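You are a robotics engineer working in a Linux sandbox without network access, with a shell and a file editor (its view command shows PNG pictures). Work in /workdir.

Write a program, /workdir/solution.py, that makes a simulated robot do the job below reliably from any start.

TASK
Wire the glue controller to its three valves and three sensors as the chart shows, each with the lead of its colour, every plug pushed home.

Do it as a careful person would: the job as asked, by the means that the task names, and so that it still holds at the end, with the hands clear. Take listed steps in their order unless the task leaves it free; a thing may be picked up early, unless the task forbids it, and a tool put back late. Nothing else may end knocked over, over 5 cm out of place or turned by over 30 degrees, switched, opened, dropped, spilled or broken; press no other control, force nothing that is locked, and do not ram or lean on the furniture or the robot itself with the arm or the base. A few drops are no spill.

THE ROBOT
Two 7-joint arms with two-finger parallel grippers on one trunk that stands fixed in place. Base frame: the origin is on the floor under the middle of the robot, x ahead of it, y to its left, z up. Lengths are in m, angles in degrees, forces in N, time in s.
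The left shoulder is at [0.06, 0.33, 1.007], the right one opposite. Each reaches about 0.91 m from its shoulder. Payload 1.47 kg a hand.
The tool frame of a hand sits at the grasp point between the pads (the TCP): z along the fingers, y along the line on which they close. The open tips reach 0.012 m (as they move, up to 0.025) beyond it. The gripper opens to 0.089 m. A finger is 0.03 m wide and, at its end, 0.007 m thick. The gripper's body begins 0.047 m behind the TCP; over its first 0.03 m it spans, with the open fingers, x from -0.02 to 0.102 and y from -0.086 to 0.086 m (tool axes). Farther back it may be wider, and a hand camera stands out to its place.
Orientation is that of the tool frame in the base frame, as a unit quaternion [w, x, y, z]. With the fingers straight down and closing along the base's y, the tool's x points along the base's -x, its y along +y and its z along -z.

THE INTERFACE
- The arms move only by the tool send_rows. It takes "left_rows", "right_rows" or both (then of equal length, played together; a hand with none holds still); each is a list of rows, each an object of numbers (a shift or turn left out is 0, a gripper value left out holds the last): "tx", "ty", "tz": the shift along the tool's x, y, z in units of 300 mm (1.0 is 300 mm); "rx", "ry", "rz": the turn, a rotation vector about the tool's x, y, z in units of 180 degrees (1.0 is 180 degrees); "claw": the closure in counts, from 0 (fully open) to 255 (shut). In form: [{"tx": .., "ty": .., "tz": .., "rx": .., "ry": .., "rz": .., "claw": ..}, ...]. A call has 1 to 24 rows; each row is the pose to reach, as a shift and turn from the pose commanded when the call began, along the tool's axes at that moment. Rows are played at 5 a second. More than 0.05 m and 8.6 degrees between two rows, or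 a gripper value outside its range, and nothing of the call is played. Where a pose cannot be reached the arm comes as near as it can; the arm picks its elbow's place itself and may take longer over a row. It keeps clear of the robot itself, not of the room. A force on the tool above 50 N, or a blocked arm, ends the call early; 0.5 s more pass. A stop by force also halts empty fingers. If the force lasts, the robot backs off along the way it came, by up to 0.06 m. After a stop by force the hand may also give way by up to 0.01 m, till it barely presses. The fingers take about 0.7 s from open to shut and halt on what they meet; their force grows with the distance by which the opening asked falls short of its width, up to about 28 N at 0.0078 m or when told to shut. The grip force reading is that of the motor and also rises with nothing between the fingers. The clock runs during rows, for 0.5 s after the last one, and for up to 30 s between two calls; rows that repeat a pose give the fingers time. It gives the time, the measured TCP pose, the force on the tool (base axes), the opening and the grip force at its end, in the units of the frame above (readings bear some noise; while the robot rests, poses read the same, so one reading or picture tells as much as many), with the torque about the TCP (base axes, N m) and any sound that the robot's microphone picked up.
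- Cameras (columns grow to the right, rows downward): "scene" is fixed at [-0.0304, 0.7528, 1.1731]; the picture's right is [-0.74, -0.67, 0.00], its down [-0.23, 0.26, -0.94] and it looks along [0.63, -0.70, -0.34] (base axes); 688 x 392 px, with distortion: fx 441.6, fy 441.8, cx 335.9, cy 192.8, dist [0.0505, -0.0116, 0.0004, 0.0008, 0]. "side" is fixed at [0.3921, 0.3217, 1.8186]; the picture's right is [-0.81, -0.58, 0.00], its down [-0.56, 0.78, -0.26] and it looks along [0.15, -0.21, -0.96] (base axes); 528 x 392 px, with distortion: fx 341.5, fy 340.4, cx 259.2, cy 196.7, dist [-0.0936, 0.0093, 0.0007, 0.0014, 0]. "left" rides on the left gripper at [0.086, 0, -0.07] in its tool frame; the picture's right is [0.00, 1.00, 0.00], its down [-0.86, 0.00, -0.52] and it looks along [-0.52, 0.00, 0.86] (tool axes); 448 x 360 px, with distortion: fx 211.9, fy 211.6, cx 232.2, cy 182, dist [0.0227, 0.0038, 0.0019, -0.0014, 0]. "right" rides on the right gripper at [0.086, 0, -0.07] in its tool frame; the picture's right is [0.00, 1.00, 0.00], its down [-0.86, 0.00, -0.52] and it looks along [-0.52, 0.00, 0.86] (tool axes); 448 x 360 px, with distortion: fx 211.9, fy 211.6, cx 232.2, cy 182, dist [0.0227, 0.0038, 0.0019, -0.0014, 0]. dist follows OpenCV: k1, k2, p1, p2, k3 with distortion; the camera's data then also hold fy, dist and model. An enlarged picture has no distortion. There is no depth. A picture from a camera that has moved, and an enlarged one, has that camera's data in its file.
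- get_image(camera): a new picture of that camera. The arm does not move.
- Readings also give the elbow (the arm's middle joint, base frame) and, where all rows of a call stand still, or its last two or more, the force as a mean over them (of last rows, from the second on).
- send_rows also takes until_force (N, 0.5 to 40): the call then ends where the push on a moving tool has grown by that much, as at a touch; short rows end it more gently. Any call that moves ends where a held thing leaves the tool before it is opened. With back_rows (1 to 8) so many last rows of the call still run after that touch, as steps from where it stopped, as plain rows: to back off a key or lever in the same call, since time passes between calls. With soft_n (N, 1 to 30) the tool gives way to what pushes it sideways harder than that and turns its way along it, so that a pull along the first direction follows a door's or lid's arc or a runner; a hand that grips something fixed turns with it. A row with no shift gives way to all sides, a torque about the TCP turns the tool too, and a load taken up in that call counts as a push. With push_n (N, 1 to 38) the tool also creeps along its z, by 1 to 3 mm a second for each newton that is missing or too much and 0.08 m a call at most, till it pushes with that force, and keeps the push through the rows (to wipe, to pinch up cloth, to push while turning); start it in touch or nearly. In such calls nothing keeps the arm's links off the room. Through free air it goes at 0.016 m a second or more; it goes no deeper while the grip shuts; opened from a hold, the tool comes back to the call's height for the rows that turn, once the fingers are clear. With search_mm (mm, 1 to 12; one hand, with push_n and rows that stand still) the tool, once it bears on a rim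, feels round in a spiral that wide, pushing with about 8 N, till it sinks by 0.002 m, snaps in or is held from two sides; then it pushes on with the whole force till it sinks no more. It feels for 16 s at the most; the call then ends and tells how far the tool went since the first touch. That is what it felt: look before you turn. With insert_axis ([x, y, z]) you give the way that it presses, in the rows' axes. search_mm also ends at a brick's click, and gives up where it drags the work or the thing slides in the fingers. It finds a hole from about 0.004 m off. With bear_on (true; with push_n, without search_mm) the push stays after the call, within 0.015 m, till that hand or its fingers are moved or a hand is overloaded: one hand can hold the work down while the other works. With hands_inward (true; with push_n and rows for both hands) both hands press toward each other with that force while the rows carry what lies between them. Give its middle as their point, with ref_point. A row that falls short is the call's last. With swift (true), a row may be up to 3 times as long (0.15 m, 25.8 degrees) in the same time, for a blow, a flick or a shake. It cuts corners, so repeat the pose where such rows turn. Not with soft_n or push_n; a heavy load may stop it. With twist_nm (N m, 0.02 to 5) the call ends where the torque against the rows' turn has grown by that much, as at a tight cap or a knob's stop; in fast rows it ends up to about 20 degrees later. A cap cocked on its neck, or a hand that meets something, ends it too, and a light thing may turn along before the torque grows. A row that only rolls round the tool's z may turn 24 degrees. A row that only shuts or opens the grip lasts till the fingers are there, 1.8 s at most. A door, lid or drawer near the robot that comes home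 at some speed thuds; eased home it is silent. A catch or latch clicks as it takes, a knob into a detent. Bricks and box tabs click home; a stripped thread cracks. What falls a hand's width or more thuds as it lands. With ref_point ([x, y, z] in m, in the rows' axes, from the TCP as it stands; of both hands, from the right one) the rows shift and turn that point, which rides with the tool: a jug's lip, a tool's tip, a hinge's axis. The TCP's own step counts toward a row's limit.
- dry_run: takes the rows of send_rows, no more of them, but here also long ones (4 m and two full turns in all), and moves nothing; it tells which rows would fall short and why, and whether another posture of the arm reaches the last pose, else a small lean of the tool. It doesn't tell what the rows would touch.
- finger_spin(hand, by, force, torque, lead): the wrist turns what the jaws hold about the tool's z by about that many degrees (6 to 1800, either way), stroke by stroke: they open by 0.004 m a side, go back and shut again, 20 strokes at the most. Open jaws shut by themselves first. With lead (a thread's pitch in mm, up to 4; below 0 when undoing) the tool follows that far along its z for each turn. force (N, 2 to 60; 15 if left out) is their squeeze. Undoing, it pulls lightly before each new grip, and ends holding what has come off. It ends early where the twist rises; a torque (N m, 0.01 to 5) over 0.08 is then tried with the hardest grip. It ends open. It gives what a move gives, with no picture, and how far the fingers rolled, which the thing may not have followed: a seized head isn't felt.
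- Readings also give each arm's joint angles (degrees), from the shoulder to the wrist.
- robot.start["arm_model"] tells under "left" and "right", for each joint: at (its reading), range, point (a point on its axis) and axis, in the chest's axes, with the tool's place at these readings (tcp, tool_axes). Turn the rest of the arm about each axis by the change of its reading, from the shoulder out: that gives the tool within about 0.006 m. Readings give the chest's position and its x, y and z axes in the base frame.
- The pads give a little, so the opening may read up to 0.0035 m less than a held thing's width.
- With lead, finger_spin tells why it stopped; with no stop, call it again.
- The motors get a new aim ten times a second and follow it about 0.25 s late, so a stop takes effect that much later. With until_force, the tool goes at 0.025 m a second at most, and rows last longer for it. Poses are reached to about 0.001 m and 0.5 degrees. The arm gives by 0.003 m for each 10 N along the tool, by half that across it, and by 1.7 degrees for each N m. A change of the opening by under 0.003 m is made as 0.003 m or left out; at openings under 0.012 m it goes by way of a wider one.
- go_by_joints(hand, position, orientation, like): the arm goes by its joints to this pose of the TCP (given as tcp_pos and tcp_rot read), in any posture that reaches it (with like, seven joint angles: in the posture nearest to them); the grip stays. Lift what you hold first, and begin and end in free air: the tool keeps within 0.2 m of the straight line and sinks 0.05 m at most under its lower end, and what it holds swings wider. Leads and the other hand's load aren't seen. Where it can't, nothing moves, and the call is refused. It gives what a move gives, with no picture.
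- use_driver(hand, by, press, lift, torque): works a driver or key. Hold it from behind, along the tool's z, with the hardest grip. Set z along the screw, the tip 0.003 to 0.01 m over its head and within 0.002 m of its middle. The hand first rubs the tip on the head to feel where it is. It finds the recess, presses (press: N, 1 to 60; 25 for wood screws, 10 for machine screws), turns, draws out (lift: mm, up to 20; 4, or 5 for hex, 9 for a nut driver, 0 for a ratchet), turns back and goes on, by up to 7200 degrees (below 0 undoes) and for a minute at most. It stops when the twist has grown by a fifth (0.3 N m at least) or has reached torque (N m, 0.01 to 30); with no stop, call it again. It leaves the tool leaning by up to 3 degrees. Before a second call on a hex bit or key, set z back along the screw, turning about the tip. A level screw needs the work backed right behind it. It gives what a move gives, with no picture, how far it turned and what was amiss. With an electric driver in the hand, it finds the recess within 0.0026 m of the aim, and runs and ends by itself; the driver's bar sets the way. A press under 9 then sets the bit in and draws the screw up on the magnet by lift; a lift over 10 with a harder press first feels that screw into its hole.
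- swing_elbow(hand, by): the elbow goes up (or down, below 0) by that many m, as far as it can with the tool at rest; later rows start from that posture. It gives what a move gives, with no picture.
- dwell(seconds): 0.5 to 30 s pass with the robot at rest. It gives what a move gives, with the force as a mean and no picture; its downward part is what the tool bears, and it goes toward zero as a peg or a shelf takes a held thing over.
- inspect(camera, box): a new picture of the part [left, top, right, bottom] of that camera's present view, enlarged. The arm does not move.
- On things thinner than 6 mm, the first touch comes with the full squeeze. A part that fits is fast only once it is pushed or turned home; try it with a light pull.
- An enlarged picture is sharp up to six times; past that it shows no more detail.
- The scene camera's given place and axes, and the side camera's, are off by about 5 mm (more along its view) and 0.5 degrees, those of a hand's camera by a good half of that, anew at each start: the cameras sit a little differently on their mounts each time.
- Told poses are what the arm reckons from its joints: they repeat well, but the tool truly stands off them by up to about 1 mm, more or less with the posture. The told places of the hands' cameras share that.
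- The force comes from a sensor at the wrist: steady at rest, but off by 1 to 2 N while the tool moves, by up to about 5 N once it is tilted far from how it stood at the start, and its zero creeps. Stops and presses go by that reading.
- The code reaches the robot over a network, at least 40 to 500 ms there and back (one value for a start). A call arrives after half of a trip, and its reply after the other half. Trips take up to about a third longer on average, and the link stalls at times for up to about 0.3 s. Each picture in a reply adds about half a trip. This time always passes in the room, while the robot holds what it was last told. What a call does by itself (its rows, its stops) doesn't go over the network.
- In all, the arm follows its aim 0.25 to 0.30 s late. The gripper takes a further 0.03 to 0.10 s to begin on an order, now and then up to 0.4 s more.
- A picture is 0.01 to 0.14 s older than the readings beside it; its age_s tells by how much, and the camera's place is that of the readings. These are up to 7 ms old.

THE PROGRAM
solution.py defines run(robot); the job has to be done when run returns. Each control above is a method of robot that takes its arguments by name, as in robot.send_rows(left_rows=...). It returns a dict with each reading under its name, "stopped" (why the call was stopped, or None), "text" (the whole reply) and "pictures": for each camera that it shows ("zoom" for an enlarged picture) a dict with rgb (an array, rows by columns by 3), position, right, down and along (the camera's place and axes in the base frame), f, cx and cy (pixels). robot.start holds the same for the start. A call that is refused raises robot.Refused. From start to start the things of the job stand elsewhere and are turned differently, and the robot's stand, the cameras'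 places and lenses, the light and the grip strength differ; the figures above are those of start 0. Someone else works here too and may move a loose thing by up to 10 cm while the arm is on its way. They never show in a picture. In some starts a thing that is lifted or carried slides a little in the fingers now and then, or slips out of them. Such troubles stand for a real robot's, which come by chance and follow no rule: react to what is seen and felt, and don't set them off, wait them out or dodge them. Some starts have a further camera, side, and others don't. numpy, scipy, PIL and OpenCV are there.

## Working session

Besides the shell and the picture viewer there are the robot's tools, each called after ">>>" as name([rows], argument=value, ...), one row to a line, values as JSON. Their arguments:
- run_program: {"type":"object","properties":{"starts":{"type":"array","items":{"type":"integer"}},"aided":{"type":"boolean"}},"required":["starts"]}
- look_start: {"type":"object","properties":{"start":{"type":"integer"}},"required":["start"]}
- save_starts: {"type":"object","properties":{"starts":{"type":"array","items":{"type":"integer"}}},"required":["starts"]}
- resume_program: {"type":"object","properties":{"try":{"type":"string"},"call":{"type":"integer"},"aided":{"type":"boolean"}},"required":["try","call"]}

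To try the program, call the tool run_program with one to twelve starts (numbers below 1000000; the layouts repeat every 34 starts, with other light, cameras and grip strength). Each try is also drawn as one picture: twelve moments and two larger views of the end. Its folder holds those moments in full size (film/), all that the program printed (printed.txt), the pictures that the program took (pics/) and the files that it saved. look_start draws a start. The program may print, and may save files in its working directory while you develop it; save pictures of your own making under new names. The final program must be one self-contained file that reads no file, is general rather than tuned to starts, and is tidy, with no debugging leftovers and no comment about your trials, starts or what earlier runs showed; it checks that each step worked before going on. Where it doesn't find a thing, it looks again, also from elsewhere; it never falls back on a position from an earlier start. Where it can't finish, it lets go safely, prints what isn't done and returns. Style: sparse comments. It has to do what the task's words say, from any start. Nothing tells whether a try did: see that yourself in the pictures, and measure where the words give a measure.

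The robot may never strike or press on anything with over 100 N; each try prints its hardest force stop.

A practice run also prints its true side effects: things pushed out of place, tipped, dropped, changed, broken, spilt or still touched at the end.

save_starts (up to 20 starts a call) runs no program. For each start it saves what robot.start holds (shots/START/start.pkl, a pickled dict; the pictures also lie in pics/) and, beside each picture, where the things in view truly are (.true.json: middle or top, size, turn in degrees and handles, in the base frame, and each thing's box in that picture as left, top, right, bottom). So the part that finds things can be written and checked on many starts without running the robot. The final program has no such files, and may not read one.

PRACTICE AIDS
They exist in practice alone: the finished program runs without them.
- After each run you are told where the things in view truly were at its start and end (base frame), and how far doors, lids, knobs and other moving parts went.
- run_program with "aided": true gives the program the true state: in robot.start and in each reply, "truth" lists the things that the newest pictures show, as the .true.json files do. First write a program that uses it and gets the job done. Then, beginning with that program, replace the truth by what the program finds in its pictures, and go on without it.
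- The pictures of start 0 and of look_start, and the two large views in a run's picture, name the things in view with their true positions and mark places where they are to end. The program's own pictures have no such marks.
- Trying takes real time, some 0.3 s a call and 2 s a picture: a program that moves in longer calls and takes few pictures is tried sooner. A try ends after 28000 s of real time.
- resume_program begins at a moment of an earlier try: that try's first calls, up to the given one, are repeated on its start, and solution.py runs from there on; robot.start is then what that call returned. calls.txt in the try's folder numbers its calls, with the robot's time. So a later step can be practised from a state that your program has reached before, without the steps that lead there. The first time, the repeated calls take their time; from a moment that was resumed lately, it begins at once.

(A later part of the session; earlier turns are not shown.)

```bash
cd /workdir; cat src/e_job.py; cat dev/dbg.py dev/build.sh
```

```text
@dataclass(frozen=True)
class Grip:
    """A way to take a plug: shifted along it and raised (mm), rolled, with the jaws so far open (mm)."""
    cost: float = 0.
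    shift: int = 0
    lift: float = 0.
    roll: float = 0.
    opening: int = 29
    rough: bool = False

    def pose(self, plug, back=0.):
        tilt = 0. if self.roll else np.clip(plug[4], -20, 20)
        offset = frame(plug[3], tilt, self.roll) @ [self.shift * 1e-3 - .013, 0, -.0232 - self.lift * 1e-3 - back]
        return np.r_[plug[:3] + offset, plug[3], PITCH + tilt, self.roll]


GRIPS = ([Grip(), Grip(.3, opening=22), Grip(.5, 3, opening=22), Grip(.5, -3, opening=22), Grip(1., lift=3.8, opening=24)]
         + [Grip(2.5, shift, lift, opening=22, rough=True) for shift, lift in ((10, 0), (10, 3.8), (20, 0), (20, 3.8), (-10, 0))]
         + [Grip(2.5, 0, lift, side * roll, 22, True) for roll, lift in ((15, 4.4), (26, 7.2)) for side in (1, -1)]
         + [Grip(3.5, shift, -.5, opening=16, rough=True) for shift in (-20, -30)])
STANDOFF = .055


@dataclass
class Step:
    cost: float
    hand: str
    colour: str
    plug: np.ndarray
    socket: str
    grip: Grip


class Job:
    def __init__(self, robot):
        self.arms = Arms(robot)
        self.rig = None
        self.filled = set()
        self.tints = {}
        self.misses = []

    # ---- finding things

    def find_rig(self):
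        arms = self.arms
        views = [camera for camera, _ in arms.cameras.values()]
        for x, y, z in ((.44, -.03, 1.), (.5, .08, 1.04), (.4, -.12, 1.08)):
            arms.move({hand: np.array([x, y + .25 * side, z, 0, 45, 0]) for hand, side in SIDE.items()})
            views += [arms.look(hand, box) for hand in SIDE for box in ([0, 0, 250, 200], [198, 0, 448, 200])]
            rig = find_rig(views)
            if rig is None:
                continue
            for out, along, heading, roll in ((.17, .16, 0, -30), (.17, .33, 0, 30), (.16, .27, -70, 0)):
                arms.move({hand: rig.pose(out, side * along, .17, side * heading, PITCH, side * roll) for hand, side in SIDE.items()})
                views += [arms.look(hand) for hand in SIDE]
            mounts, seen = calibrate(rig, views)
            if len(seen) >= 10:
                self.rig, arms.mounts, self.rig_views = rig, mounts, views
                self.solid = rig.solid(self.filled)
                return True
        return False

    def feel_table(self):
        """Touches a bare spot with each hand, and sets the rig's height and the cameras by it."""
        arms, rig = self.arms, self.rig
        space = cv2.distanceTransform(np.uint8(self.clutter.known) * (1 - self.clutter.layers()[0]), cv2.DIST_L2, 3)
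        heights = []
        for hand, side in SIDE.items():
            spots = rig.at(*np.mgrid[.1:.22:.005, .12 * side:.42 * side:.005 * side]).reshape(-1, 3)
            spot = max(spots, key=lambda p: min(self.clutter.read(space, p), 30) - 20 * abs(side * rig.local(p)[1] - .25))
            plug = np.r_[spot + .013 * direction(rig.yaw) + .0075 * UP, rig.yaw, 0]
            arms.move({hand: Grip().pose(plug, .012)}, opening=.02)
            if arms.move({hand: Grip().pose(plug, -.014)}, step=.002, until_force=4):
                heights.append(arms.measured(hand)[2] - Grip().pose(plug)[2] + rig.table + .0015)
            dbg('touch', hand, heights, rig.table, arms.force(hand))  #DBG
            arms.move({hand: Grip().pose(plug, .1)})
        if heights:
            arms.mounts, _ = calibrate(rig, self.rig_views, np.mean(heights))
            self.solid = rig.solid(self.filled)
        dbg('rig', rig.origin, rig.yaw, arms.mounts['left'] * 1e3, arms.mounts['right'] * 1e3)  #DBG

    def survey(self, out=.245, along=.26):
        arms, rig = self.arms, self.rig
        arms.move({hand: rig.pose(out, side * along, .3, 0, 22) for hand, side in SIDE.items()}, opening=.0888)
        views = []
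        for hand in SIDE:
            tiles = [arms.look(hand, box) for box in ([0, 0, 268, 215], [180, 0, 448, 215])]
            self.tints[hand] = table_tint(tiles, rig)
            views += [classify(tile, self.tints[hand], rig.table) for tile in tiles]
        self.clutter, self.plugs = Clutter(views, rig), {}
        for colour, sockets in CHART.items():
            loose, found = len(set(sockets) - self.filled), []
            for lift in (0, .025):
                if len(found) < loose:
                    found += [f for view in views for f in find_plugs(view, colour, rig, lift)]
                    found = [f for f in distinct(found) if not self.is_seated(f[1])]
            self.plugs[colour] = [pose for _, pose in found[:loose]]
        dbg_survey(self, views)  #DBG
        return views

    def is_seated(self, plug):
        out, along, _ = self.rig.local(plug[:3])
        return out < .03 and abs(wrap(plug[3] - self.rig.yaw)) < 25 and any(abs(along - self.rig.along[s]) < .05 for s in self.filled)

    # ---- planning

    def choose_grip(self, hand, colour, plug, clutter, near):
        """The cheapest grip with room for the fingers and the hand; near tells that clutter was seen from right above."""
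        others, bodies = clutter.layers(colour)
        thin, thick = clutter.layers() if near else (others, bodies)
        best = None
        for grip in GRIPS:
            pose = grip.pose(plug)
            if self.arms.spare_reach(hand, pose) < 0 or room(pose, grip.opening * 1e-3, self.solid) < .003:
                continue
            apex, outer = grip.shift - 13, grip.opening // 2 + 9
            inner = 10 if apex > -22 else 6
            cables = clutter.area(thin, plug, (apex - 4, apex + 7), (inner, outer))
            plugs = clutter.area(thick, plug, (apex - 9, apex + 20), (inner, outer))
            over = clutter.area(others, plug, (apex - 10, min(apex + 20, 4)), (0, 5))
            beside = clutter.area(thin, plug, (apex - 10, apex + 22), (inner, outer))
            cost = grip.cost + min(plugs / 8, 8) + min(over / 4, 8) + min(beside / 200, 1)
            cost += min(cables / 6, 6) * (grip.lift < 3) + min(cables / 150, .5)
            cost += 3 * sum(g == grip and np.linalg.norm(p[:2] - plug[:2]) < .02 for g, p in self.misses)
            if best is None or cost < best[0]:
                best = cost, grip
        return best

    def socket_pose(self, socket, out, roll):
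        """The hand's pose with the tip of a well held plug so far before a socket."""
        centre = self.rig.socket(socket) - (out + .027) * direction(self.rig.yaw)
        return Grip(roll=roll).pose(np.r_[centre, self.rig.yaw, 0])

    def socket_roll(self, hand, socket):
        """The least roll with which a hand reaches a socket, or None."""
        along = self.rig.along[socket] * SIDE[hand]
        for roll in (0, 10, 20) if 'port' in socket else (0,):
            if along > -.15 and self.arms.spare_reach(hand, self.socket_pose(socket, -.012, -SIDE[hand] * roll)) > 0:
                return -SIDE[hand] * roll
        return None

    def covered(self, colour, points):
        """How much the finished lead of a colour would lie in the way of plugs at these points."""
        a, b = (self.rig.along[socket] for socket in CHART[colour])
        apex = .045 + np.sqrt(.205 ** 2 - (a - b) ** 2 / 4)
        outline = np.float32([[0, a], [.07, a], [apex, (a + b) / 2], [.07, b], [0, b]])
        return np.array([ramp(cv2.pointPolygonTest(outline, tuple(p.tolist()), True), -.05, -.015)
                         for p in self.rig.local(np.reshape(points, (-1, 3)))[:, :2]])

    def options(self):
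        rig, steps = self.rig, []
        begun = {colour for colour, sockets in CHART.items() if len(self.filled & set(sockets)) == 1}
        for colour, plugs in self.plugs.items():
            strangers = [p[:3] for c, others in self.plugs.items() if c != colour for p in others]
            for plug, hand in product(plugs, SIDE):
                choice = self.choose_grip(hand, colour, plug, self.clutter, False)
                if choice is None:
                    continue
                for socket in set(CHART[colour]) - self.filled:
                    cost, grip = choice
                    cost += 8 * rig.local(plug[:3])[0] + .3 * (rig.along[socket] * SIDE[hand] < 0)
                    roll = self.socket_roll(hand, socket)
                    if roll is None or grip.rough:
                        cost += 1.5
                    elif colour in begun:
                        cost += abs(roll) / 40 + 2 * self.covered(colour, strangers).sum()
                    if colour not in begun:
                        cost += 1.2 * len(begun)
                    for twin in (p for p in plugs if p is not plug):
                        cost += 8 * max(0, np.linalg.norm(twin[:3] - rig.socket(socket)) - .28)
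                        on_left = (plug[:3] - twin[:3]) @ direction(plug[3] + 90) > 0
                        cost += .8 * (on_left != (rig.along[socket] == max(rig.along[s] for s in CHART[colour])))
                    cost += 1.5 * sum(m == (hand, socket) for m, _ in self.misses)
                    steps.append(Step(cost, hand, colour, plug, socket, grip))
        return sorted(steps, key=lambda step: step.cost)

    def resting_place(self, step):
        """Where to lay a plug down so that a hand can take it from there to its socket."""
        rig, arms = self.rig, self.arms
        takers = [hand for hand in SIDE if self.socket_roll(hand, step.socket) is not None]
        anchors = [rig.socket(s) for s in CHART[step.colour] if s in self.filled]
        space = cv2.distanceTransform(1 - self.clutter.layers(step.colour)[0], cv2.DIST_L2, 3)
        for twin in self.plugs[step.colour]:
            if np.linalg.norm(twin[:2] - step.plug[:2]) > .02:
                anchors.append(twin[:3])
        places = []
        for out, along, turn in product(np.arange(.1, .25, .015), np.arange(-.4, .41, .02), (0, -35, 35, -70, 70)):
            plug = np.r_[rig.at(out, along, .0075), rig.yaw + turn, 0]
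            free = self.clutter.read(space, plug[:3] + np.outer([-.03, -.015, 0, .02], direction(plug[3]))).min()
            cost = max(0, 32 - free) / 6 + 3 * abs(along - rig.along[step.socket]) + 1.5 * np.linalg.norm(plug[:2] - step.plug[:2])
            cost += abs(wrap(plug[3] - step.plug[3])) / 150 + abs(turn) / 150 + 8 * max(0, out - .19)
            tail = plug[:3] - .03 * direction(plug[3])
            cost += sum(25 * max(0, np.linalg.norm(tail - a) - .29) + 60 * max(0, .07 - np.linalg.norm(plug[:3] - a)) for a in anchors)
            places.append((cost, plug))
        chosen = []
        for cost, plug in sorted(places, key=lambda place: place[0]):
            pose = Grip().pose(plug)
            if arms.spare_reach(step.hand, pose) > 0 and any(arms.spare_reach(hand, pose) > .025 for hand in takers):
                cost += sum(.5 * self.covered(c, plug[:3])[0] for c in CHART if c != step.colour)
                chosen.append((cost, plug))
                if len(chosen) > 150:
                    break
        return min(chosen, key=lambda place: place[0])[1] if chosen else None

    # ---- handling

    def aside(self, hand, poses):
        """Where the other hand waits while this one goes through some poses."""
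        side = -SIDE[hand]
        farthest = max(side * self.rig.local(pose[:3] - k * frame(*pose[3:])[:, 2])[1] for pose in poses for k in (0, .25))
        return self.rig.pose(.2, side * np.clip(farthest + .3, .26, .55), .22, 0, PITCH, -side * 20)

    def above(self, plug, sideways=0.):
        """A pose from which the hand's camera looks down on a plug, clear of the fingers."""
        pose = np.r_[plug[:3] - .0575 * direction(plug[3]) + sideways * direction(plug[3] + 90), plug[3], PITCH, 0]
        pose[2] = self.rig.table + .105
        while room(pose, .03, self.solid) < .015:
            pose[2] += .01
        return pose

    def carry_path(self, start, goal):
        lifted = np.r_[start[:2], max(start[2], self.rig.table + .1), start[3:]]
        pulled = lifted - np.r_[max(0, .1 - self.rig.local(start[:3])[0]) * direction(self.rig.yaw), 0, 0, 0]
        over = np.r_[goal[:2], self.rig.table + .1, goal[3:]]
        if room(lifted, .016, self.solid) < .005 or start[5]:
            return [(start + pulled) / 2, pulled, over]
        return [lifted, pulled, over]

    def reachable(self, step):
        """Asks the robot whether it can do a step; picks the way round to the plug's heading."""
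        roll = self.socket_roll(step.hand, step.socket)
        heading = wrap(step.plug[3])
        for turn in [heading] + [heading - 360 * np.sign(heading)] * int(abs(heading) > 130):
            plug = np.r_[step.plug[:3], turn, step.plug[4]]
            poses = [self.above(plug), step.grip.pose(plug)]
            if roll is not None and not step.grip.rough:
                poses += [self.above(plug), self.socket_pose(step.socket, STANDOFF, roll), self.socket_pose(step.socket, -.01, roll)]
            if self.arms.can_follow({step.hand: poses, OTHER[step.hand]: self.aside(step.hand, poses)}):
                step.plug = plug
                return True
        return False

    def inspect_plug(self, step):
        """Measures the plug from two places above it; gives the clutter around it, or None if it is gone."""
        arms, rig, hand = self.arms, self.rig, self.hand
        views, plug = [], step.plug
        outward = (arms.shoulders[hand] - plug[:3]) @ direction(plug[3] + 90)
        for sideways in (.06 * np.sign(outward), 0):
            pose = self.above(plug, sideways)
            arms.move({hand: pose, OTHER[hand]: self.aside(hand, [pose])}, opening=.029)
            view = classify(arms.look(hand, [107, 2, 357, 202]), self.tints[hand], rig.table)
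            found = []
            for lift in (0, .02, .04):
                found = found or [p for _, p in distinct(find_plugs(view, step.colour, rig, lift))
                                  if np.linalg.norm(p[:2] - plug[:2]) < .03 and abs(wrap(p[3] - plug[3])) < 30]
            if not found:
                dbg('not found at hover', sideways)  #DBG
                return None
            seen = min(found, key=lambda p: np.linalg.norm(p[:2] - plug[:2]))
            plug = np.r_[seen[:3], plug[3] + wrap(seen[3] - plug[3]), 0]
            views.append((view, plug[:3]))
        plug[:3] = crossing([(view.position, point) for view, point in views])
        for gap, spread in ((2., [.001, .001, .002, 2, 8]), (.9, [.0005, .0005, .001, 1, 3])):
            scores = [plug_score(view, step.colour, gap) for view, _ in views]
            score, plug = climb(lambda poses: sum(s(poses) for s in scores) / 2, plug, spread)
        dbg_plug(self, 'hover %.2f' % score, step.colour, plug)  #DBG
        if score < .5 or not -.008 < rig.local(plug[:3])[2] < .07:
            return None
        if rig.local(plug[:3])[2] < .0095 and abs(plug[4]) < 4:
            plug[2], plug[4] = rig.table + .0075, 0
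        plug[2] = max(plug[2], rig.table + .0075)
        step.plug = plug
        out, along, _ = rig.local(plug[:3])
        return Clutter([views[1][0]], rig, ((out - .08, out + .08), (along - .08, along + .08)))

    def pick(self, step):
        arms, hand = self.arms, step.hand
        self.hand = hand
        clutter = self.inspect_plug(step)
        choice = clutter and self.choose_grip(hand, step.colour, step.plug, clutter, True)
        dbg('grip', choice)  #DBG
        if not choice or choice[0] > step.cost + 3:
            return False
        step.grip = grip = choice[1]
        pose, start = grip.pose(step.plug), grip.pose(step.plug, .06)
        while room(start, .03, self.solid) < .003 and start[2] < self.rig.table + .2:
            start[2] += .01
        stopped = arms.move({hand: [start, grip.pose(step.plug, .022)]}, opening=grip.opening * 1e-3, step=.025)
        stopped = stopped or arms.move({hand: pose}, step=.005, until_force=5)
        short = arms.measured(hand)[2] - pose[2]
        if short < .003 and np.linalg.norm(arms.measured(hand)[:2] - pose[:2]) < .004:
            arms.move({hand: arms.aim[hand] + np.r_[0, 0, .001 * bool(stopped), 0, 0, 0]}, opening=0)
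            low, high = (.0135, .0165) if not grip.rough else (.002, .021)
            dbg('closed', arms.width(hand), 'short', short, stopped)  #DBG
            if low < arms.width(hand) < high:
                self.held = frame(0, PITCH, 0).T @ np.array([[.013 - grip.shift * 1e-3, 0, -.0232 - grip.lift * 1e-3], [1, 0, 0]]).T
                return True
        dbg('pick failed', short, stopped)  #DBG
        self.let_go(hand, grip.opening * 1e-3, start)
        return False

    def let_go(self, hand, opening, leave):
        self.arms.move({hand: self.arms.aim[hand]}, opening=max(opening, self.arms.width(hand) + .004))
        self.arms.move({hand: leave}, step=.025)

    def holds(self, hand):
        return self.arms.width(hand) > .002

    def lay_down(self, step):
        arms, hand = self.arms, step.hand
        plug = self.resting_place(step)
        dbg('lay down', None if plug is None else (self.rig.local(plug[:3]), plug[3]))  #DBG
        pose = np.r_[arms.aim[hand][:2], self.rig.table + .0307, arms.aim[hand][3], PITCH, 0]
        if plug is not None:
            pose = Grip(shift=step.grip.shift).pose(plug)
        path = self.carry_path(arms.aim[hand], pose) + [pose + np.r_[0, 0, .025, 0, 0, 0]]
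        arms.move({hand: path, OTHER[hand]: self.aside(hand, path)}, step=.03)
        if self.holds(hand):
            arms.move({hand: pose}, step=.005, until_force=4)
        self.let_go(hand, .027, np.r_[arms.aim[hand][:2], self.rig.table + .11, arms.aim[hand][3:]])

    def held_plug(self, hand):
        pose = self.arms.measured(hand)
        centre, axis = (frame(*pose[3:]) @ self.held).T
        return np.r_[pose[:3] + centre, np.degrees([np.arctan2(axis[1], axis[0]), np.arcsin(axis[2])])]

    def watching(self, hand, socket):
        side = -SIDE[hand]
        return self.rig.pose(.16, self.rig.along[socket] + side * .29, .15, 0, PITCH, -side * 30)

    def sight(self, step):
        """Measures the held plug and its socket with both cameras; gives the socket's place, or None."""
        arms, rig, hand = self.arms, self.rig, step.hand
        plug, socket = self.held_plug(hand), rig.socket(step.socket)
        corners = np.array(list(product((-1, 1), repeat=3)))
        points = np.r_[socket + .016 * corners * [.3, 1, 1], plug[:3] + .02 * direction(*plug[3:]) + .016 * corners]
        views = [classify(arms.look_at(h, points), self.tints[h], rig.table) for h in (hand, OTHER[hand])]
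        own, side = views
        seen = [locate_socket(view, socket, rig.yaw, .007, .75) for view in views]
        if seen[0] is not None:
            ray = seen[0] - own.position
            socket = own.position + ray * (socket[2] - own.position[2]) / ray[2]
        if seen[1] is not None:
            ray, off = unit(seen[1] - side.position), socket - side.position
            side.position = side.position + off - ray * (off @ ray)
        expected = plug
        for gap, spread, count in ((1.8, [.004, .0007, .003, .5, 6], 400), (.8, [.001, .0004, .001, .5, 3], 150), (.3, [.0003, .0002, .0003, .4, 1.5], 150)):
            scores = [nose_score(view, plug, gap) for view in views]
            score, plug = climb(lambda p: sum(s(p) for s in scores) - .003 * (p[:, 3] - expected[3]) ** 2, plug, spread, 12, count)
        fits = [float(s(plug[None])[0]) for s in scores]
        dbg_sight(self, step, views, plug, expected, socket, seen, fits)  #DBG
        if min(fits) < .12:
            return None
        pose = arms.measured(hand)
        self.held = frame(*pose[3:]).T @ np.array([plug[:3] - pose[:3], direction(*plug[3:])]).T
        return socket

    def aligned(self, socket, out, roll):
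        """The hand's pose that puts the held plug on a socket's axis, its tip so far before it."""
        centre, axis = self.held.T
        pitch = np.degrees(np.arctan2(axis[2], axis[0]))
        axes = frame(self.rig.yaw, pitch, roll)
        return np.r_[socket - (out + .027) * direction(self.rig.yaw) - axes @ centre, self.rig.yaw, pitch, roll]

    def plug_in(self, step):
        arms, hand = self.arms, step.hand
        roll = self.socket_roll(hand, step.socket)
        standoff = self.socket_pose(step.socket, STANDOFF, roll)
        path = self.carry_path(arms.aim[hand], standoff) + [standoff]
        arms.move({hand: path, OTHER[hand]: self.watching(hand, step.socket)}, step=.03)
        for _ in range(3):
            if not self.holds(hand) or not arms.arrived(hand, standoff):
                return False
            socket = self.sight(step)
            if socket is None:
                return False
            near, home = self.aligned(socket, .004, roll), self.aligned(socket, -.01, roll)
            if abs(near[4] - PITCH) > 10 or room(home, .016, self.rig.solid(())) < .001:
                dbg('held askew', near, room(home, .016, self.rig.solid(())))  #DBG
                return False
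            near, home = dbg_offset(self, near, home)  #DBG
            arms.move({hand: near}, step=.015)
            arms.heard.clear()
            beyond = home + np.r_[.012 * direction(self.rig.yaw), 0, 0, 0]
            arms.move({hand: beyond}, step=.002, until_force=23)
            short = (home - arms.measured(hand))[:3] @ direction(self.rig.yaw)
            dbg_push(self, step, home, short)  #DBG
            if 'snap' in ' '.join(arms.heard):
                self.filled.add(step.socket)
                self.solid = self.rig.solid(self.filled)
                leave = arms.aim[hand] + np.r_[.05 * UP - .025 * direction(self.rig.yaw), 0, 0, 0]
                self.let_go(hand, .025, leave)
                return True
            arms.move({hand: [near, standoff]}, step=.01)
        return False

    def do(self, step):
        dbg('STEP', step.colour, step.hand, step.socket, 'cost %.1f' % step.cost, self.rig.local(step.plug[:3]), step.plug[3], step.grip)  #DBG
        plug = step.plug
        if not self.pick(step):
            self.misses.append((step.grip, plug))
            return
        if not step.grip.rough and self.socket_roll(step.hand, step.socket) is not None:
            if self.plug_in(step):
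                return
            self.misses.append(((step.hand, step.socket), plug))
        if self.holds(step.hand):
            self.lay_down(step)

    def run(self):
        if not self.find_rig():
            return
        self.survey()
        self.feel_table()
        for _ in range(30):
            if len(self.filled) == len(PATTERN):
                break
            self.survey()
            step = next((step for step in self.options()[:12] if self.reachable(step)), None)
            if step is None:
                dbg('no step')  #DBG
                break
            self.do(step)
        self.survey()


def run(robot):
    job = Job(robot)
    job.run()
    missing = [socket for socket in PATTERN if socket not in job.filled]
    print('Not plugged: ' + ', '.join(missing) if missing else 'All twelve plugs are home.')


import pickle, os
np.set_printoptions(suppress=True, precision=4, linewidth=200)
LOG = open('log.txt', 'w')
STATE = {'n': 0, 'truth': [], 'clock': 0, 'calls': 0}
def dbg(*a):
    print('[%d %.0f]' % (STATE['calls'], STATE['clock']), *[('%.4f' % x if isinstance(x, float) else x) for x in a], file=LOG, flush=True)
def dbg_move(arms, paths, k):
    r = arms.reply
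    for h, path in paths.items():
        q = path[k:k + 20][-1]; e = (arms.measured(h) - q) * [1e3, 1e3, 1e3, 1, 1, 1]
        dbg('   mv', h[0], q.round(3).tolist(), 'err', e.round(1).tolist() if np.abs(e).max() > 1.6 else '', 'F', r[h + '_force'], 'w', r[h + '_grip_width'], np.round(r[h + '_joint angles']).astype(int).tolist(), (r['stopped'] or '')[:90], r.get('heard') or '')
def true_near(colour, p):
    T = [t for t in STATE['truth'] if t['name'] == colour + ' plug']
    if not T: return 'no truth'
    t = min(T, key=lambda t: np.linalg.norm(np.array(t['centre']) - p[:3]))
    return 'true-est %s tilt %d' % (((np.array(t['centre']) - p[:3]) * 1e3).round(1).tolist(), t['tilt'] - 90)
def dbg_plug(job, tag, colour, p):
    dbg(tag, job.rig.local(p[:3]), p[3:].round(1), true_near(colour, p))
def keep(name, job, views, **more):
    STATE['n'] += 1
    pickle.dump(dict(pics=[(v.raw, v.hand) for v in views], rig=(job.rig.origin, job.rig.yaw, job.rig.along, job.arms.mounts), tints=job.tints, filled=set(job.filled), truth=STATE['truth'], **more), open('%03d_%s.pkl' % (STATE['calls'], name), 'wb'))
def dbg_survey(job, views):
    keep('map', job, views, plugs=job.plugs)
    dbg('MAP', ' '.join('%s:%s' % (c[:3], ','.join('(%.0f %.0f %.0f)' % (*job.rig.local(p[:3])[:2] * 1e3, wrap(p[3])) for p in P)) for c, P in job.plugs.items() if P or set(CHART[c]) - job.filled))
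def dbg_sight(job, step, views, plug, expected, socket, seen, fits):
    keep('sight', job, views, plug=plug, expected=expected, socket=step.socket, colour=step.colour)
    dbg('sight est-exp', ((plug - expected) * [1e3, 1e3, 1e3, 1, 1]).round(1), 'tilt %.1f' % plug[4], 'socket', ((socket - job.rig.socket(step.socket)) * 1e3).round(1), [s is not None for s in seen], np.round(fits, 2), true_near(step.colour, plug))
def dbg_offset(job, near, home):
    return near, home
def dbg_push(job, step, home, short):
    dbg('PUSH', step.socket, 'short %.1f' % (short * 1e3), ((job.arms.measured(step.hand) - home) * [1e3, 1e3, 1e3, 1, 1, 1]).round(1), job.arms.heard)
_view_init = View.__init__
def _init(self, picture, hand):
    _view_init(self, picture, hand); self.raw = picture
View.__init__ = _init
class Spy:
    def __init__(s, robot): s._r = robot
    def __getattr__(s, name):
        a = getattr(s._r, name)
        if name in ('start', 'Refused'): return a
        def f(**k):
            r = a(**k); STATE['calls'] += 1
            if r.get('truth'): STATE['truth'] = r['truth']
            if 'clock' in r: STATE['clock'] = r['clock']
            return r
        return f
_run = run
def run(robot):
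    try: _run(Spy(robot))
    except Exception:
        import traceback; dbg(traceback.format_exc()); print(traceback.format_exc()[-600:])
#!/bin/bash
cd /workdir
if [ "$1" = final ]; then cat src/[a-z]_*.py | grep -v '#DBG' > solution.py
else cat src/[a-z]_*.py dev/dbg.py $1 > solution.py; fi
python3 -m py_compile solution.py
```

>>> run_program(starts=[0,1,2,3], aided=true)

```text
start 0: the program ran to its end; ended at 727 s after 576 calls; force stops 0; side effects: none; picture: runs/015_start0/film.png
truly, at the start (base frame, m): red lead middle [0.649, -0.342, 0.743]; red plug middle [0.602, -0.226, 0.748], turned -74.0 degrees; red plug middle [0.651, -0.214, 0.748], turned -70.0 degrees; yellow lead middle [0.448, 0.471, 0.743]; yellow plug middle [0.473, 0.347, 0.748], turned -73.0 degrees; yellow plug middle [0.519, 0.367, 0.748], turned -70.0 degrees; blue lead middle [0.506, 0.07, 0.744]; blue plug middle [0.531, 0.191, 0.748], turned -85.0 degrees; blue plug middle [0.581, 0.175, 0.748], turned -114.0 degrees; white lead middle [0.467, -0.234, 0.743]; white plug middle [0.441, -0.11, 0.748], turned -84.0 degrees; white plug middle [0.491, -0.11, 0.748], turned -89.0 degrees; green lead middle [0.506, 0.385, 0.744]; green plug middle [0.551, 0.266, 0.748], turned -109.0 degrees; green plug middle [0.593, 0.293, 0.748], turned -138.0 degrees; black lead middle [0.479, 0.084, 0.744]
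truly, at the end (base frame, m): red lead middle [0.649, -0.342, 0.743]; red plug middle [0.602, -0.226, 0.748], turned -63.0 degrees; red plug middle [0.651, -0.214, 0.748], turned -70.0 degrees; yellow lead middle [0.558, 0.247, 0.767]; yellow plug middle [0.665, 0.133, 0.792], turned 131.0 degrees; yellow plug middle [0.665, 0.36, 0.792], turned 167.0 degrees; blue lead middle [0.58, 0.136, 0.778]; blue plug middle [0.665, 0.28, 0.792], turned -53.0 degrees; blue plug middle [0.665, 0.089, 0.792], turned -11.0 degrees; white lead middle [0.548, -0.065, 0.765]; white plug middle [0.665, 0.007, 0.792], turned 44.0 degrees; white plug middle [0.665, -0.14, 0.792], turned 9.0 degrees; green lead middle [0.562, -0.061, 0.758]; green plug middle [0.486, -0.187, 0.751], turned -77.0 degrees; green plug middle [0.665, 0.049, 0.792], turned -138.0 degrees; black lead middle [0.548, -0.077, 0.767]
Not plugged: valve A, port 1, encoder, pressure

start 1: the program ran to its end; ended at 946 s after 550 calls; force stops 0; side effects: none; picture: runs/015_start1/film.png
truly, at the start (base frame, m): red lead middle [0.528, -0.344, 0.743]; red plug middle [0.455, -0.241, 0.748], turned -64.0 degrees; red plug middle [0.501, -0.22, 0.748], turned -61.0 degrees; yellow lead middle [0.377, 0.334, 0.743]; yellow plug middle [0.35, 0.21, 0.748], turned -96.0 degrees; yellow plug middle [0.4, 0.21, 0.748], turned -94.0 degrees; blue lead middle [0.544, -0.108, 0.743]; blue plug middle [0.496, 0.007, 0.748], turned -76.0 degrees; blue plug middle [0.545, 0.02, 0.748], turned -73.0 degrees; white lead middle [0.374, -0.4, 0.743]; white plug middle [0.359, -0.275, 0.748], turned -89.0 degrees; white plug middle [0.408, -0.279, 0.748], turned -93.0 degrees; green lead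 middle [0.551, 0.336, 0.743]; green plug middle [0.493, 0.234, 0.748], turned -116.0 degrees; green plug middle [0.535, 0.207, 0.748], turned -126.0 degrees; black lead middle [0.4, -0.068, 0.743]
truly, at the end (base frame, m): red lead middle [0.528, -0.344, 0.743]; red plug middle [0.455, -0.241, 0.748], turned -64.0 degrees; red plug middle [0.501, -0.22, 0.748], turned -61.0 degrees; yellow lead middle [0.425, 0.32, 0.754]; yellow plug middle [0.347, 0.202, 0.748], turned -144.0 degrees; yellow plug middle [0.565, 0.26, 0.791], turned 171.0 degrees; blue lead middle [0.544, -0.108, 0.743]; blue plug middle [0.496, 0.007, 0.748], turned -76.0 degrees; blue plug middle [0.545, 0.02, 0.748], turned -73.0 degrees; white lead middle [0.44, -0.318, 0.754]; white plug middle [0.329, -0.226, 0.748], turned -15.0 degrees; white plug middle [0.565, -0.24, 0.791], turned 11.0 degrees; green lead middle [0.551, 0.336, 0.743]; green plug middle [0.493, 0.234, 0.748], turned -116.0 degrees; green plug middle [0.535, 0.207, 0.748], turned -126.0 degrees; black lead middle [0.415, -0.1, 0.755]
Not plugged: valve A, valve C, port 1, port 2, port 3, port 4, port 5, encoder, pressure

start 2: the program ran to its end; ended at 680 s after 500 calls; force stops 0; side effects: none; picture: runs/015_start2/film.png
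truly, at the start (base frame, m): red lead middle [0.555, -0.308, 0.743]; red plug middle [0.52, -0.187, 0.748], turned -84.0 degrees; red plug middle [0.57, -0.183, 0.748], turned -80.0 degrees; yellow lead middle [0.426, 0.394, 0.743]; yellow plug middle [0.409, 0.269, 0.748], turned -92.0 degrees; yellow plug middle [0.459, 0.272, 0.748], turned -92.0 degrees; blue lead middle [0.495, -0.046, 0.743]; blue plug middle [0.488, 0.08, 0.748], turned -97.0 degrees; blue plug middle [0.538, 0.073, 0.748], turned -94.0 degrees; white lead middle [0.385, -0.275, 0.743]; white plug middle [0.393, -0.149, 0.748], turned -102.0 degrees; white plug middle [0.441, -0.162, 0.748], turned -103.0 degrees; green lead middle [0.492, 0.284, 0.743]; green plug middle [0.507, 0.155, 0.748], turned -51.0 degrees; green plug middle [0.548, 0.184, 0.748], turned -64.0 degrees; black lead middle [0.4, 0.081, 0.743]
truly, at the end (base frame, m): red lead middle [0.566, 0.259, 0.797]; red plug middle [0.615, 0.173, 0.791], turned 94.0 degrees; red plug middle [0.614, 0.438, 0.791], turned -86.0 degrees; yellow lead middle [0.508, 0.248, 0.765]; yellow plug middle [0.615, 0.133, 0.792], turned 142.0 degrees; yellow plug middle [0.615, 0.36, 0.791], turned -180.0 degrees; blue lead middle [0.499, -0.038, 0.743]; blue plug middle [0.535, 0.084, 0.748], turned -129.0 degrees; blue plug middle [0.55, 0.072, 0.748], turned -110.0 degrees; white lead middle [0.561, 0.015, 0.79]; white plug middle [0.614, 0.009, 0.792], turned -78.0 degrees; white plug middle [0.614, -0.137, 0.792], turned -50.0 degrees; green lead middle [0.485, 0.051, 0.759]; green plug middle [0.523, 0.128, 0.748], turned 83.0 degrees; green plug middle [0.615, 0.049, 0.792], turned 172.0 degrees; black lead middle [0.394, 0.11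, 0.743]
Not plugged: valve C, port 3, port 6, encoder, pressure

start 3: the program ran to its end; ended at 860 s after 548 calls; force stops 0; side effects: none; picture: runs/015_start3/film.png
truly, at the start (base frame, m): red lead middle [0.456, -0.433, 0.744]; red plug middle [0.499, -0.313, 0.748], turned -149.0 degrees; red plug middle [0.54, -0.34, 0.748], turned -165.0 degrees; yellow lead middle [0.309, 0.298, 0.742]; yellow plug middle [0.345, 0.178, 0.748], turned -101.0 degrees; yellow plug middle [0.389, 0.201, 0.748], turned -133.0 degrees; blue lead middle [0.461, -0.22, 0.743]; blue plug middle [0.456, -0.091, 0.748], turned -106.0 degrees; blue plug middle [0.505, -0.104, 0.748], turned -104.0 degrees; white lead middle [0.398, -0.446, 0.744]; white plug middle [0.34, -0.334, 0.748], turned -6.0 degrees; white plug middle [0.388, -0.32, 0.748], turned -4.0 degrees; green lead middle [0.541, 0.23, 0.743]; green plug middle [0.468, 0.135, 0.748], turned -123.0 degrees; green plug middle [0.507, 0.104, 0.748], turned -131.0 degrees; black lead middle [0.352, -0.101, 0.743]
truly, at the end (base frame, m): red lead middle [0.413, -0.268, 0.762]; red plug middle [0.552, -0.297, 0.75], turned -131.0 degrees; red plug middle [0.405, -0.12, 0.75], turned -39.0 degrees; yellow lead middle [0.419, 0.26, 0.755]; yellow plug middle [0.336, 0.138, 0.748], turned -156.0 degrees; yellow plug middle [0.565, 0.21, 0.792], turned 125.0 degrees; blue lead middle [0.409, -0.081, 0.756]; blue plug middle [0.399, 0.052, 0.748], turned -93.0 degrees; blue plug middle [0.565, -0.059, 0.791], turned -13.0 degrees; white lead middle [0.371, -0.289, 0.736]; white plug middle [0.284, -0.274, 0.579], turned -83.0 degrees; white plug middle [0.565, -0.29, 0.792], turned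 -53.0 degrees; green lead middle [0.541, 0.23, 0.743]; green plug middle [0.468, 0.135, 0.748], turned -123.0 degrees; green plug middle [0.507, 0.104, 0.748], turned -131.0 degrees; black lead middle [0.35, -0.103, 0.743]
Not plugged: valve A, valve C, port 1, port 2, port 4, port 5, port 6, encoder, pressure
```

```bash
cd /workdir; grep -v '   mv' runs/015_start0/log.txt | cut -c1-230 | head -120
```

```text
[20 20] MAP red:(80 -296 103),(31 -284 103) yel:(164 299 -68),(210 279 -69) blu:(150 123 66),(100 107 65) gre:(88 224 -58),(131 197 -59) whi:(192 -179 91),(243 -179 89) bla:(219 -115 -86),(163 -105 -88)
[22 27] touch left [np.float64(0.7405)] 0.7376 [-0.2  0.4 -0.3]
[25 33] touch right [np.float64(0.7405), np.float64(0.7402)] 0.7376 [ 1.4 -0.4 -0.3]
[26 34] rig [0.6808 0.0683 0.7919] -0.0891 [ 3.349   0.585   0.6085  1.8728  1.2614 -5.8161] [ 0.5649  3.9521 -3.4954  3.8595 12.2274  4.7874]
[31 38] MAP red:(79 -296 103),(30 -284 103) yel:(162 298 -68),(209 280 -69) blu:(150 123 66),(101 106 67) gre:(88 224 -58),(130 197 -58) whi:(191 -179 90),(241 -180 90) bla:(218 -115 -86),(162 -105 -88)
[32 38] STEP blue left port 3 cost 0.8 [0.1005 0.1064 0.0075] 67.3700 Grip(cost=0.0, shift=0, lift=0.0, roll=0.0, opening=29, rough=False)
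[36 44] hover 0.98 [0.0997 0.1061 0.0077] [65.6  1.4] true-est [-0.3, 0.5, 0.4] tilt 0
[36 44] grip (0.0, Grip(cost=0.0, shift=0, lift=0.0, roll=0.0, opening=29, rough=False))
[39 49] closed 0.0151 short 0.0002 None
[42 53] sight est-exp [-2.3 -0.9  0.5  1.3 -1.7] tilt -2.2 socket [-0.1 -0.3  0. ] [True, True] [0.62 0.51] true-est [1.3, 2.1, -1.1] tilt 0
[44 58] PUSH port 3 short -0.3 [ 0.3 -0.3  0.6  0.1 -0.6  0. ] ['snap']
[51 63] MAP red:(79 -296 103),(31 -283 102) yel:(163 299 -68),(209 279 -69) blu:(150 126 65) gre:(88 224 -58),(130 197 -59) whi:(241 -179 90),(191 -179 91) bla:(218 -115 -86),(168 -105 -90)
[52 63] STEP green left port 4 cost 2.2 [0.0881 0.2243 0.0075] -57.9298 Grip(cost=0.0, shift=0, lift=0.0, roll=0.0, opening=29, rough=False)
[56 69] hover 0.97 [0.0895 0.2249 0.0086] [-57.8   1. ] true-est [1.3, -0.3, -0.5] tilt 0
[56 69] grip (0.0, Grip(cost=0.0, shift=0, lift=0.0, roll=0.0, opening=29, rough=False))
[59 73] closed 0.0151 short -0.0011 None
[62 76] sight est-exp [ 0.3 -0.3  0.5  0.3 -0.6] tilt -0.1 socket [0.  0.5 0. ] [True, True] [0.67 0.51] true-est [1.2, 1.8, 0.1] tilt -1
[64 81] PUSH port 4 short -0.2 [ 0.2  0.3 -0.9 -0.1  0.3  0.1] ['snap']
[71 86] MAP red:(79 -295 103),(31 -284 103) yel:(163 298 -68),(209 280 -69) blu:(105 107 55) gre:(78 157 52) whi:(191 -179 89),(242 -179 90) bla:(218 -115 -86),(166 -105 -90)
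[72 86] STEP green left encoder cost 2.4 [0.0782 0.1568 0.0075] 52.1081 Grip(cost=0.0, shift=0, lift=0.0, roll=0.0, opening=29, rough=False)
[76 92] hover 0.91 [0.0778 0.1555 0.0098] [50.  -0.9] true-est [0.8, 1.2, -1.7] tilt 0
[76 92] grip (0.0, Grip(cost=0.0, shift=0, lift=0.0, roll=0.0, opening=29, rough=False))
[79 96] closed 0.0151 short 0.0002 None
[79 96] lay down (array([ 0.13  , -0.24  ,  0.0075]), np.float64(34.910925403146955))
[88 109] MAP red:(79 -295 103),(31 -283 103) yel:(163 299 -68),(209 279 -69) blu:(102 111 55) gre:(122 -256 3) whi:(191 -179 90),(241 -180 90) bla:(228 -117 -91),(159 -106 -84)
[89 109] STEP blue left valve C cost 0.8 [0.1016 0.1108 0.0075] 55.2014 Grip(cost=0.0, shift=0, lift=0.0, roll=0.0, opening=29, rough=False)
[93 115] hover 0.97 [0.1005 0.1103 0.008 ] [53.4 -0.3] true-est [-0.5, 0.2, 0.1] tilt 0
[93 115] grip (0.0, Grip(cost=0.0, shift=0, lift=0.0, roll=0.0, opening=29, rough=False))
[96 119] closed 0.0151 short 0.0015 None
[99 123] sight est-exp [-1.8 -0.9 -1.   0.3 -1.6] tilt -1.4 socket [-0.1 -0.3  0. ] [True, True] [0.76 0.57] true-est [1.3, 0.9, -0.8] tilt 0
[101 128] PUSH valve C short -0.2 [ 0.2 -0.4  0.8  0.1 -0.6  0.1] ['snap']
[108 133] MAP red:(80 -296 103),(31 -284 103) yel:(163 299 -68),(209 279 -69) gre:(122 -255 2) whi:(191 -179 89),(241 -179 89) bla:(227 -103 -87),(189 -83 -93)
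[109 133] STEP yellow left valve B cost 2.5 [0.1631 0.2986 0.0075] -67.7785 Grip(cost=0.0, shift=0, lift=0.0, roll=0.0, opening=29, rough=False)
[113 138] hover 0.86 [0.1643 0.2986 0.0082] [-67.4   2.6] true-est [2.0, -0.1, -0.1] tilt 0
[113 138] grip (0.0, Grip(cost=0.0, shift=0, lift=0.0, roll=0.0, opening=29, rough=False))
[116 143] closed 0.0151 short -0.0007 None
[122 147] MAP red:(80 -296 103),(31 -284 103) yel:(159 292 -72),(209 279 -68) gre:(122 -256 2) whi:(192 -180 90),(242 -180 89) bla:(226 -104 -87),(189 -83 -93)
[123 147] STEP white right photo eye cost 2.7 [ 0.1915 -0.1796  0.0075] 89.6692 Grip(cost=0.0, shift=0, lift=0.0, roll=0.0, opening=29, rough=False)
[127 154] hover 0.90 [ 0.1899 -0.1801  0.0069] [90.7  0.3] true-est [0.4, 1.6, 1.2] tilt 0
[127 154] grip (0.0, Grip(cost=0.0, shift=0, lift=0.0, roll=0.0, opening=29, rough=False))
[130 158] closed 0.0151 short 0.0001 None
[133 162] sight est-exp [-0.6 -2.2  0.3  0.3 -0.9] tilt -1.1 socket [-1.2 -0.3  0. ] [True, True] [0.35 0.64] true-est [3.0, 2.8, -0.6] tilt 0
[135 167] PUSH photo eye short 4.6 [-4.6  0.4 -1.8 -0.3 -0.7 -0.1] ['']
[138 169] sight est-exp [ 0.9 -0.3 -1.7  0.8  7.4] tilt 7.1 socket [-1.1  0.2  0. ] [True, True] [0.51 0.54] true-est [1.8, 2.9, 0.5] tilt 5
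[140 174] PUSH photo eye short -0.4 [ 0.4 -0.7  0.   0.2  0.1 -0. ] ['snap']
[147 178] MAP red:(31 -283 103),(80 -295 103) yel:(159 291 -72),(209 279 -68) gre:(122 -255 2) whi:(254 -146 106) bla:(189 -82 -93),(227 -102 -88)
[148 178] STEP yellow left port 2 cost 4.1 [0.209  0.2789 0.0075] -67.6017 Grip(cost=0.0, shift=0, lift=0.0, roll=0.0, opening=29, rough=False)
[152 184] hover 0.86 [0.2105 0.2794 0.0094] [-66.5   2.8] true-est [2.2, -1.0, -1.3] tilt 0
[152 184] grip (0.0, Grip(cost=0.0, shift=0, lift=0.0, roll=0.0, opening=29, rough=False))
[155 188] closed 0.0151 short -0.0003 None
[158 192] sight est-exp [ 0.2 -1.1  0.5  0.  -2.7] tilt -2.6 socket [-0.5 -0.3  0. ] [True, True] [0.77 0.59] true-est [1.1, 1.1, -0.4] tilt -1
[160 196] PUSH port 2 short -0.4 [ 0.4 -0.1  0.1  0.2 -0.6 -0.4] ['snap']
[167 201] MAP red:(31 -283 103),(79 -295 103) yel:(107 272 56) gre:(121 -254 2) whi:(254 -146 106) bla:(189 -82 -93),(227 -102 -87)
[168 201] STEP yellow left valve B cost 2.4 [0.1074 0.2721 0.0075] 55.8051 Grip(cost=0.0, shift=0, lift=0.0, roll=0.0, opening=29, rough=False)
[172 206] hover 0.83 [0.1073 0.2721 0.0094] [56.9  2.7] true-est [1.0, 0.4, -1.3] tilt 0
[172 206] grip (0.0, Grip(cost=0.0, shift=0, lift=0.0, roll=0.0, opening=29, rough=False))
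[175 211] closed 0.0151 short -0.0001 None
[178 214] sight est-exp [-1.8 -1.2  0.2  1.6 -1.4] tilt -0.6 socket [-0.5 -1.   0. ] [True, True] [0.63 0.54] true-est [1.2, 2.0, -0.5] tilt 0
[180 219] PUSH valve B short -0.1 [ 0.1 -0.2  0.1 -0.2  0.1 -0. ] ['snap']
[187 223] MAP red:(79 -295 103),(31 -283 103) gre:(122 -254 2) whi:(254 -146 106) bla:(189 -82 -93),(227 -102 -87)
[188 223] STEP white right port 5 cost 4.4 [ 0.2541 -0.1459  0.0075] 106.1039 Grip(cost=0.0, shift=0, lift=0.0, roll=0.0, opening=29, rough=False)
[192 230] hover 0.94 [ 0.2519 -0.1472  0.0083] [106.6  -2.9] true-est [-0.7, 1.5, -0.2] tilt 0
[192 230] grip (0.0, Grip(cost=0.0, shift=0, lift=0.0, roll=0.0, opening=29, rough=False))
[195 234] closed 0.0151 short -0.0008 None
[198 239] sight est-exp [ 0.6 -2.8  2.   1.5 -1.9] tilt -1.2 socket [-0.8 -0.3  0. ] [True, True] [0.52 0.65] true-est [1.7, 2.7, -1.0] tilt 1
[200 243] PUSH port 5 short 8.9 [-8.9  3.9  0.8  0.5 -0.5  0. ] ['']
[203 245] sight est-exp [-0.6  0.4  0.7 -0.3 -1.6] tilt -3.7 socket [-1. -0.  0.] [True, True] [0.56 0.61] true-est [1.5, 3.2, -1.1] tilt 0
[205 249] PUSH port 5 short 3.3 [-3.3 -0.1 -0.5 -0.4 -0.5 -0.3] ['']
[208 251] sight est-exp [-0.4 -0.2  0.2 -0.2  0.3] tilt -3.0 socket [-1.1 -0.1  0. ] [True, True] [0.58 0.68] true-est [1.8, 2.7, -0.8] tilt 1
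[210 256] PUSH port 5 short 3.6 [-3.6 -0.5 -0.4  0.  -0.1  0.3] ['']
[211 258] lay down (array([ 0.13  , -0.04  ,  0.0075]), np.float64(69.91092540314695))
[220 268] MAP red:(31 -283 103),(80 -295 103) gre:(118 -253 -11) whi:(130 -37 69) bla:(189 -82 -93),(227 -103 -87)
[221 268] STEP green left encoder cost 2.7 [ 0.1183 -0.2534  0.0075] -10.8164 Grip(cost=0.0, shift=0, lift=0.0, roll=0.0, opening=29, rough=False)
[225 274] hover 0.85 [ 0.1197 -0.2546  0.0127] [-11.    6.3] true-est [2.3, 1.1, -0.6] tilt 5
[225 274] grip (3.5, Grip(cost=3.5, shift=-30, lift=-0.5, roll=0.0, opening=16, rough=True))
[228 278] closed 0.0036 short -0.0001 None
[228 278] lay down (array([ 0.13  , -0.3   ,  0.0075]), np.float64(-70.08907459685305))
[237 290] MAP red:(31 -283 103),(80 -294 103) gre:(109 -284 -36) whi:(130 -37 65) bla:(189 -82 -93),(227 -102 -87)
[238 290] STEP green left encoder cost 2.7 [ 0.1091 -0.2835  0.0075] -35.9396 Grip(cost=0.0, shift=0, lift=0.0, roll=0.0, opening=29, rough=False)
[242 296] hover 0.83 [ 0.1107 -0.2835  0.0134] [-37.6   6.8] true-est [2.3, 1.1, -1.3] tilt 11
[242 296] grip (0.015, Grip(cost=0.0, shift=0, lift=0.0, roll=0.0, opening=29, rough=False))
[245 301] closed 0.0151 short -0.0006 None
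[245 301] lay down (array([ 0.145 , -0.3   ,  0.0075]), np.float64(-70.08907459685305))
[254 312] MAP red:(80 -295 103),(31 -283 102) gre:(194 -259 -169) whi:(130 -37 66) bla:(189 -82 -93),(227 -103 -87)
[255 312] STEP white left port 5 cost 4.0 [ 0.1298 -0.0373  0.0075] 66.2366 Grip(cost=0.3, shift=0, lift=0.0, roll=0.0, opening=22, rough=False)
[259 318] hover 0.92 [ 0.1291 -0.0394  0.0086] [66.2  1.1] true-est [0.3, 0.9, -0.5] tilt 0
[259 318] grip (0.0, Grip(cost=0.0, shift=0, lift=0.0, roll=0.0, opening=29, rough=False))
[262 322] closed 0.0151 short -0.0006 None
[265 325] sight est-exp [-1.8 -0.8  0.8  1.6 -1.6] tilt -1.4 socket [-0.6  0.7  0. ] [True, True] [0.71 0.54] true-est [2.0, 1.7, -0.4] tilt 0
[267 330] PUSH port 5 short -1.2 [ 1.2 -0.4  0.2  0.  -0.7  0.3] ['snap']
[274 335] MAP red:(80 -295 103),(31 -283 103) gre:(194 -258 -167) bla:(227 -103 -87),(189 -78 -94)
[275 335] STEP black right port 6 cost 2.7 [ 0.1891 -0.0784  0.0075] -93.8480 Grip(cost=0.0, shift=0, lift=0.0, roll=0.0, opening=29, rough=False)
[279 342] hover 0.83 [ 0.1877 -0.082   0.0057] [-93.4   4.3] no truth
[279 342] grip (0.0, Grip(cost=0.0, shift=0, lift=0.0, roll=0.0, opening=29, rough=False))
[282 346] closed 0.0151 short -0.0004 None
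[285 350] sight est-exp [-2.3 -2.1 -0.2 -1.2 -5. ] tilt -4.1 socket [-0.4 -0.8  0. ] [True, True] [0.34 0.71] no truth
[287 354] PUSH port 6 short 10.2 [-10.2   2.3   1.    0.5   0.4  -0.1] ['']
[290 356] sight est-exp [ 0.8 -0.6  1.3  1.6 -0.9] tilt -5.2 socket [-0.  -0.7  0. ] [True, True] [0.55 0.61] no truth
[292 361] PUSH port 6 short -0.4 [ 0.4 -0.5  0.1 -0.2 -0.2 -0. ] ['snap']
[299 366] MAP red:(79 -295 103),(31 -283 102) gre:(195 -257 -167) bla:(241 -128 -98)
[300 366] STEP black left pressure cost 4.2 [ 0.2406 -0.1278  0.0075] -98.3603 Grip(cost=0.0, shift=0, lift=0.0, roll=0.0, opening=29, rough=False)
[304 372] hover 0.92 [ 0.2418 -0.1263  0.0074] [-98.3   1.2] no truth
[304 372] grip (0.0, Grip(cost=0.0, shift=0, lift=0.0, roll=0.0, opening=29, rough=False))
[307 376] closed 0.0151 short -0.0010 stopped in row 5 (left hand): the force on the tool changed by as much as was asked; the commanded pose now lies on the row's line, as far along as the tool got
[307 376] lay down (array([ 0.16  , -0.36  ,  0.0075]), np.float64(-70.08907459685305))
[316 389] MAP red:(80 -295 103),(31 -283 102) gre:(195 -257 -167) bla:(163 -328 -96)
[317 389] STEP black left pressure cost 3.1 [ 0.1627 -0.3283  0.0075] -95.7200 Grip(cost=0.0, shift=0, lift=0.0, roll=0.0, opening=29, rough=False)
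[321 397] hover 0.82 [ 0.1638 -0.3271  0.0105] [-95.9  -5.8] no truth
[321 397] grip (0.0, Grip(cost=0.0, shift=0, lift=0.0, roll=0.0, opening=29, rough=False))
[324 402] closed 0.0151 short 0.0005 None
[324 402] lay down (array([ 0.115 , -0.36  ,  0.0075]), np.float64(-70.08907459685305))
[333 413] MAP red:(79 -295 102),(31 -283 102) gre:(194 -257 -167) bla:(117 -331 -87)
[334 413] STEP black left pressure cost 2.7 [ 0.1174 -0.3305  0.0075] -86.8957 Grip(cost=0.0, shift=0, lift=0.0, roll=0.0, opening=29, rough=False)
[338 420] hover 0.89 [ 0.1188 -0.3289  0.0089] [-86.1   0. ] no truth
[338 420] grip (0.0, Grip(cost=0.0, shift=0, lift=0.0, roll=0.0, opening=29, rough=False))
[341 424] closed 0.0151 short -0.0006 None
[341 424] lay down (array([ 0.16  , -0.36  ,  0.0075]), np.float64(-70.08907459685305))
[350 435] MAP red:(79 -295 103),(31 -283 103) gre:(194 -257 -167) bla:(162 -334 -97)
[351 435] STEP black left pressure cost 3.1 [ 0.1622 -0.3341  0.0075] -97.2060 Grip(cost=0.0, shift=0, lift=0.0, roll=0.0, opening=29, rough=False)
[355 442] hover 0.83 [ 0.1637 -0.3318  0.0127] [-96.4  -5.6] no truth
```

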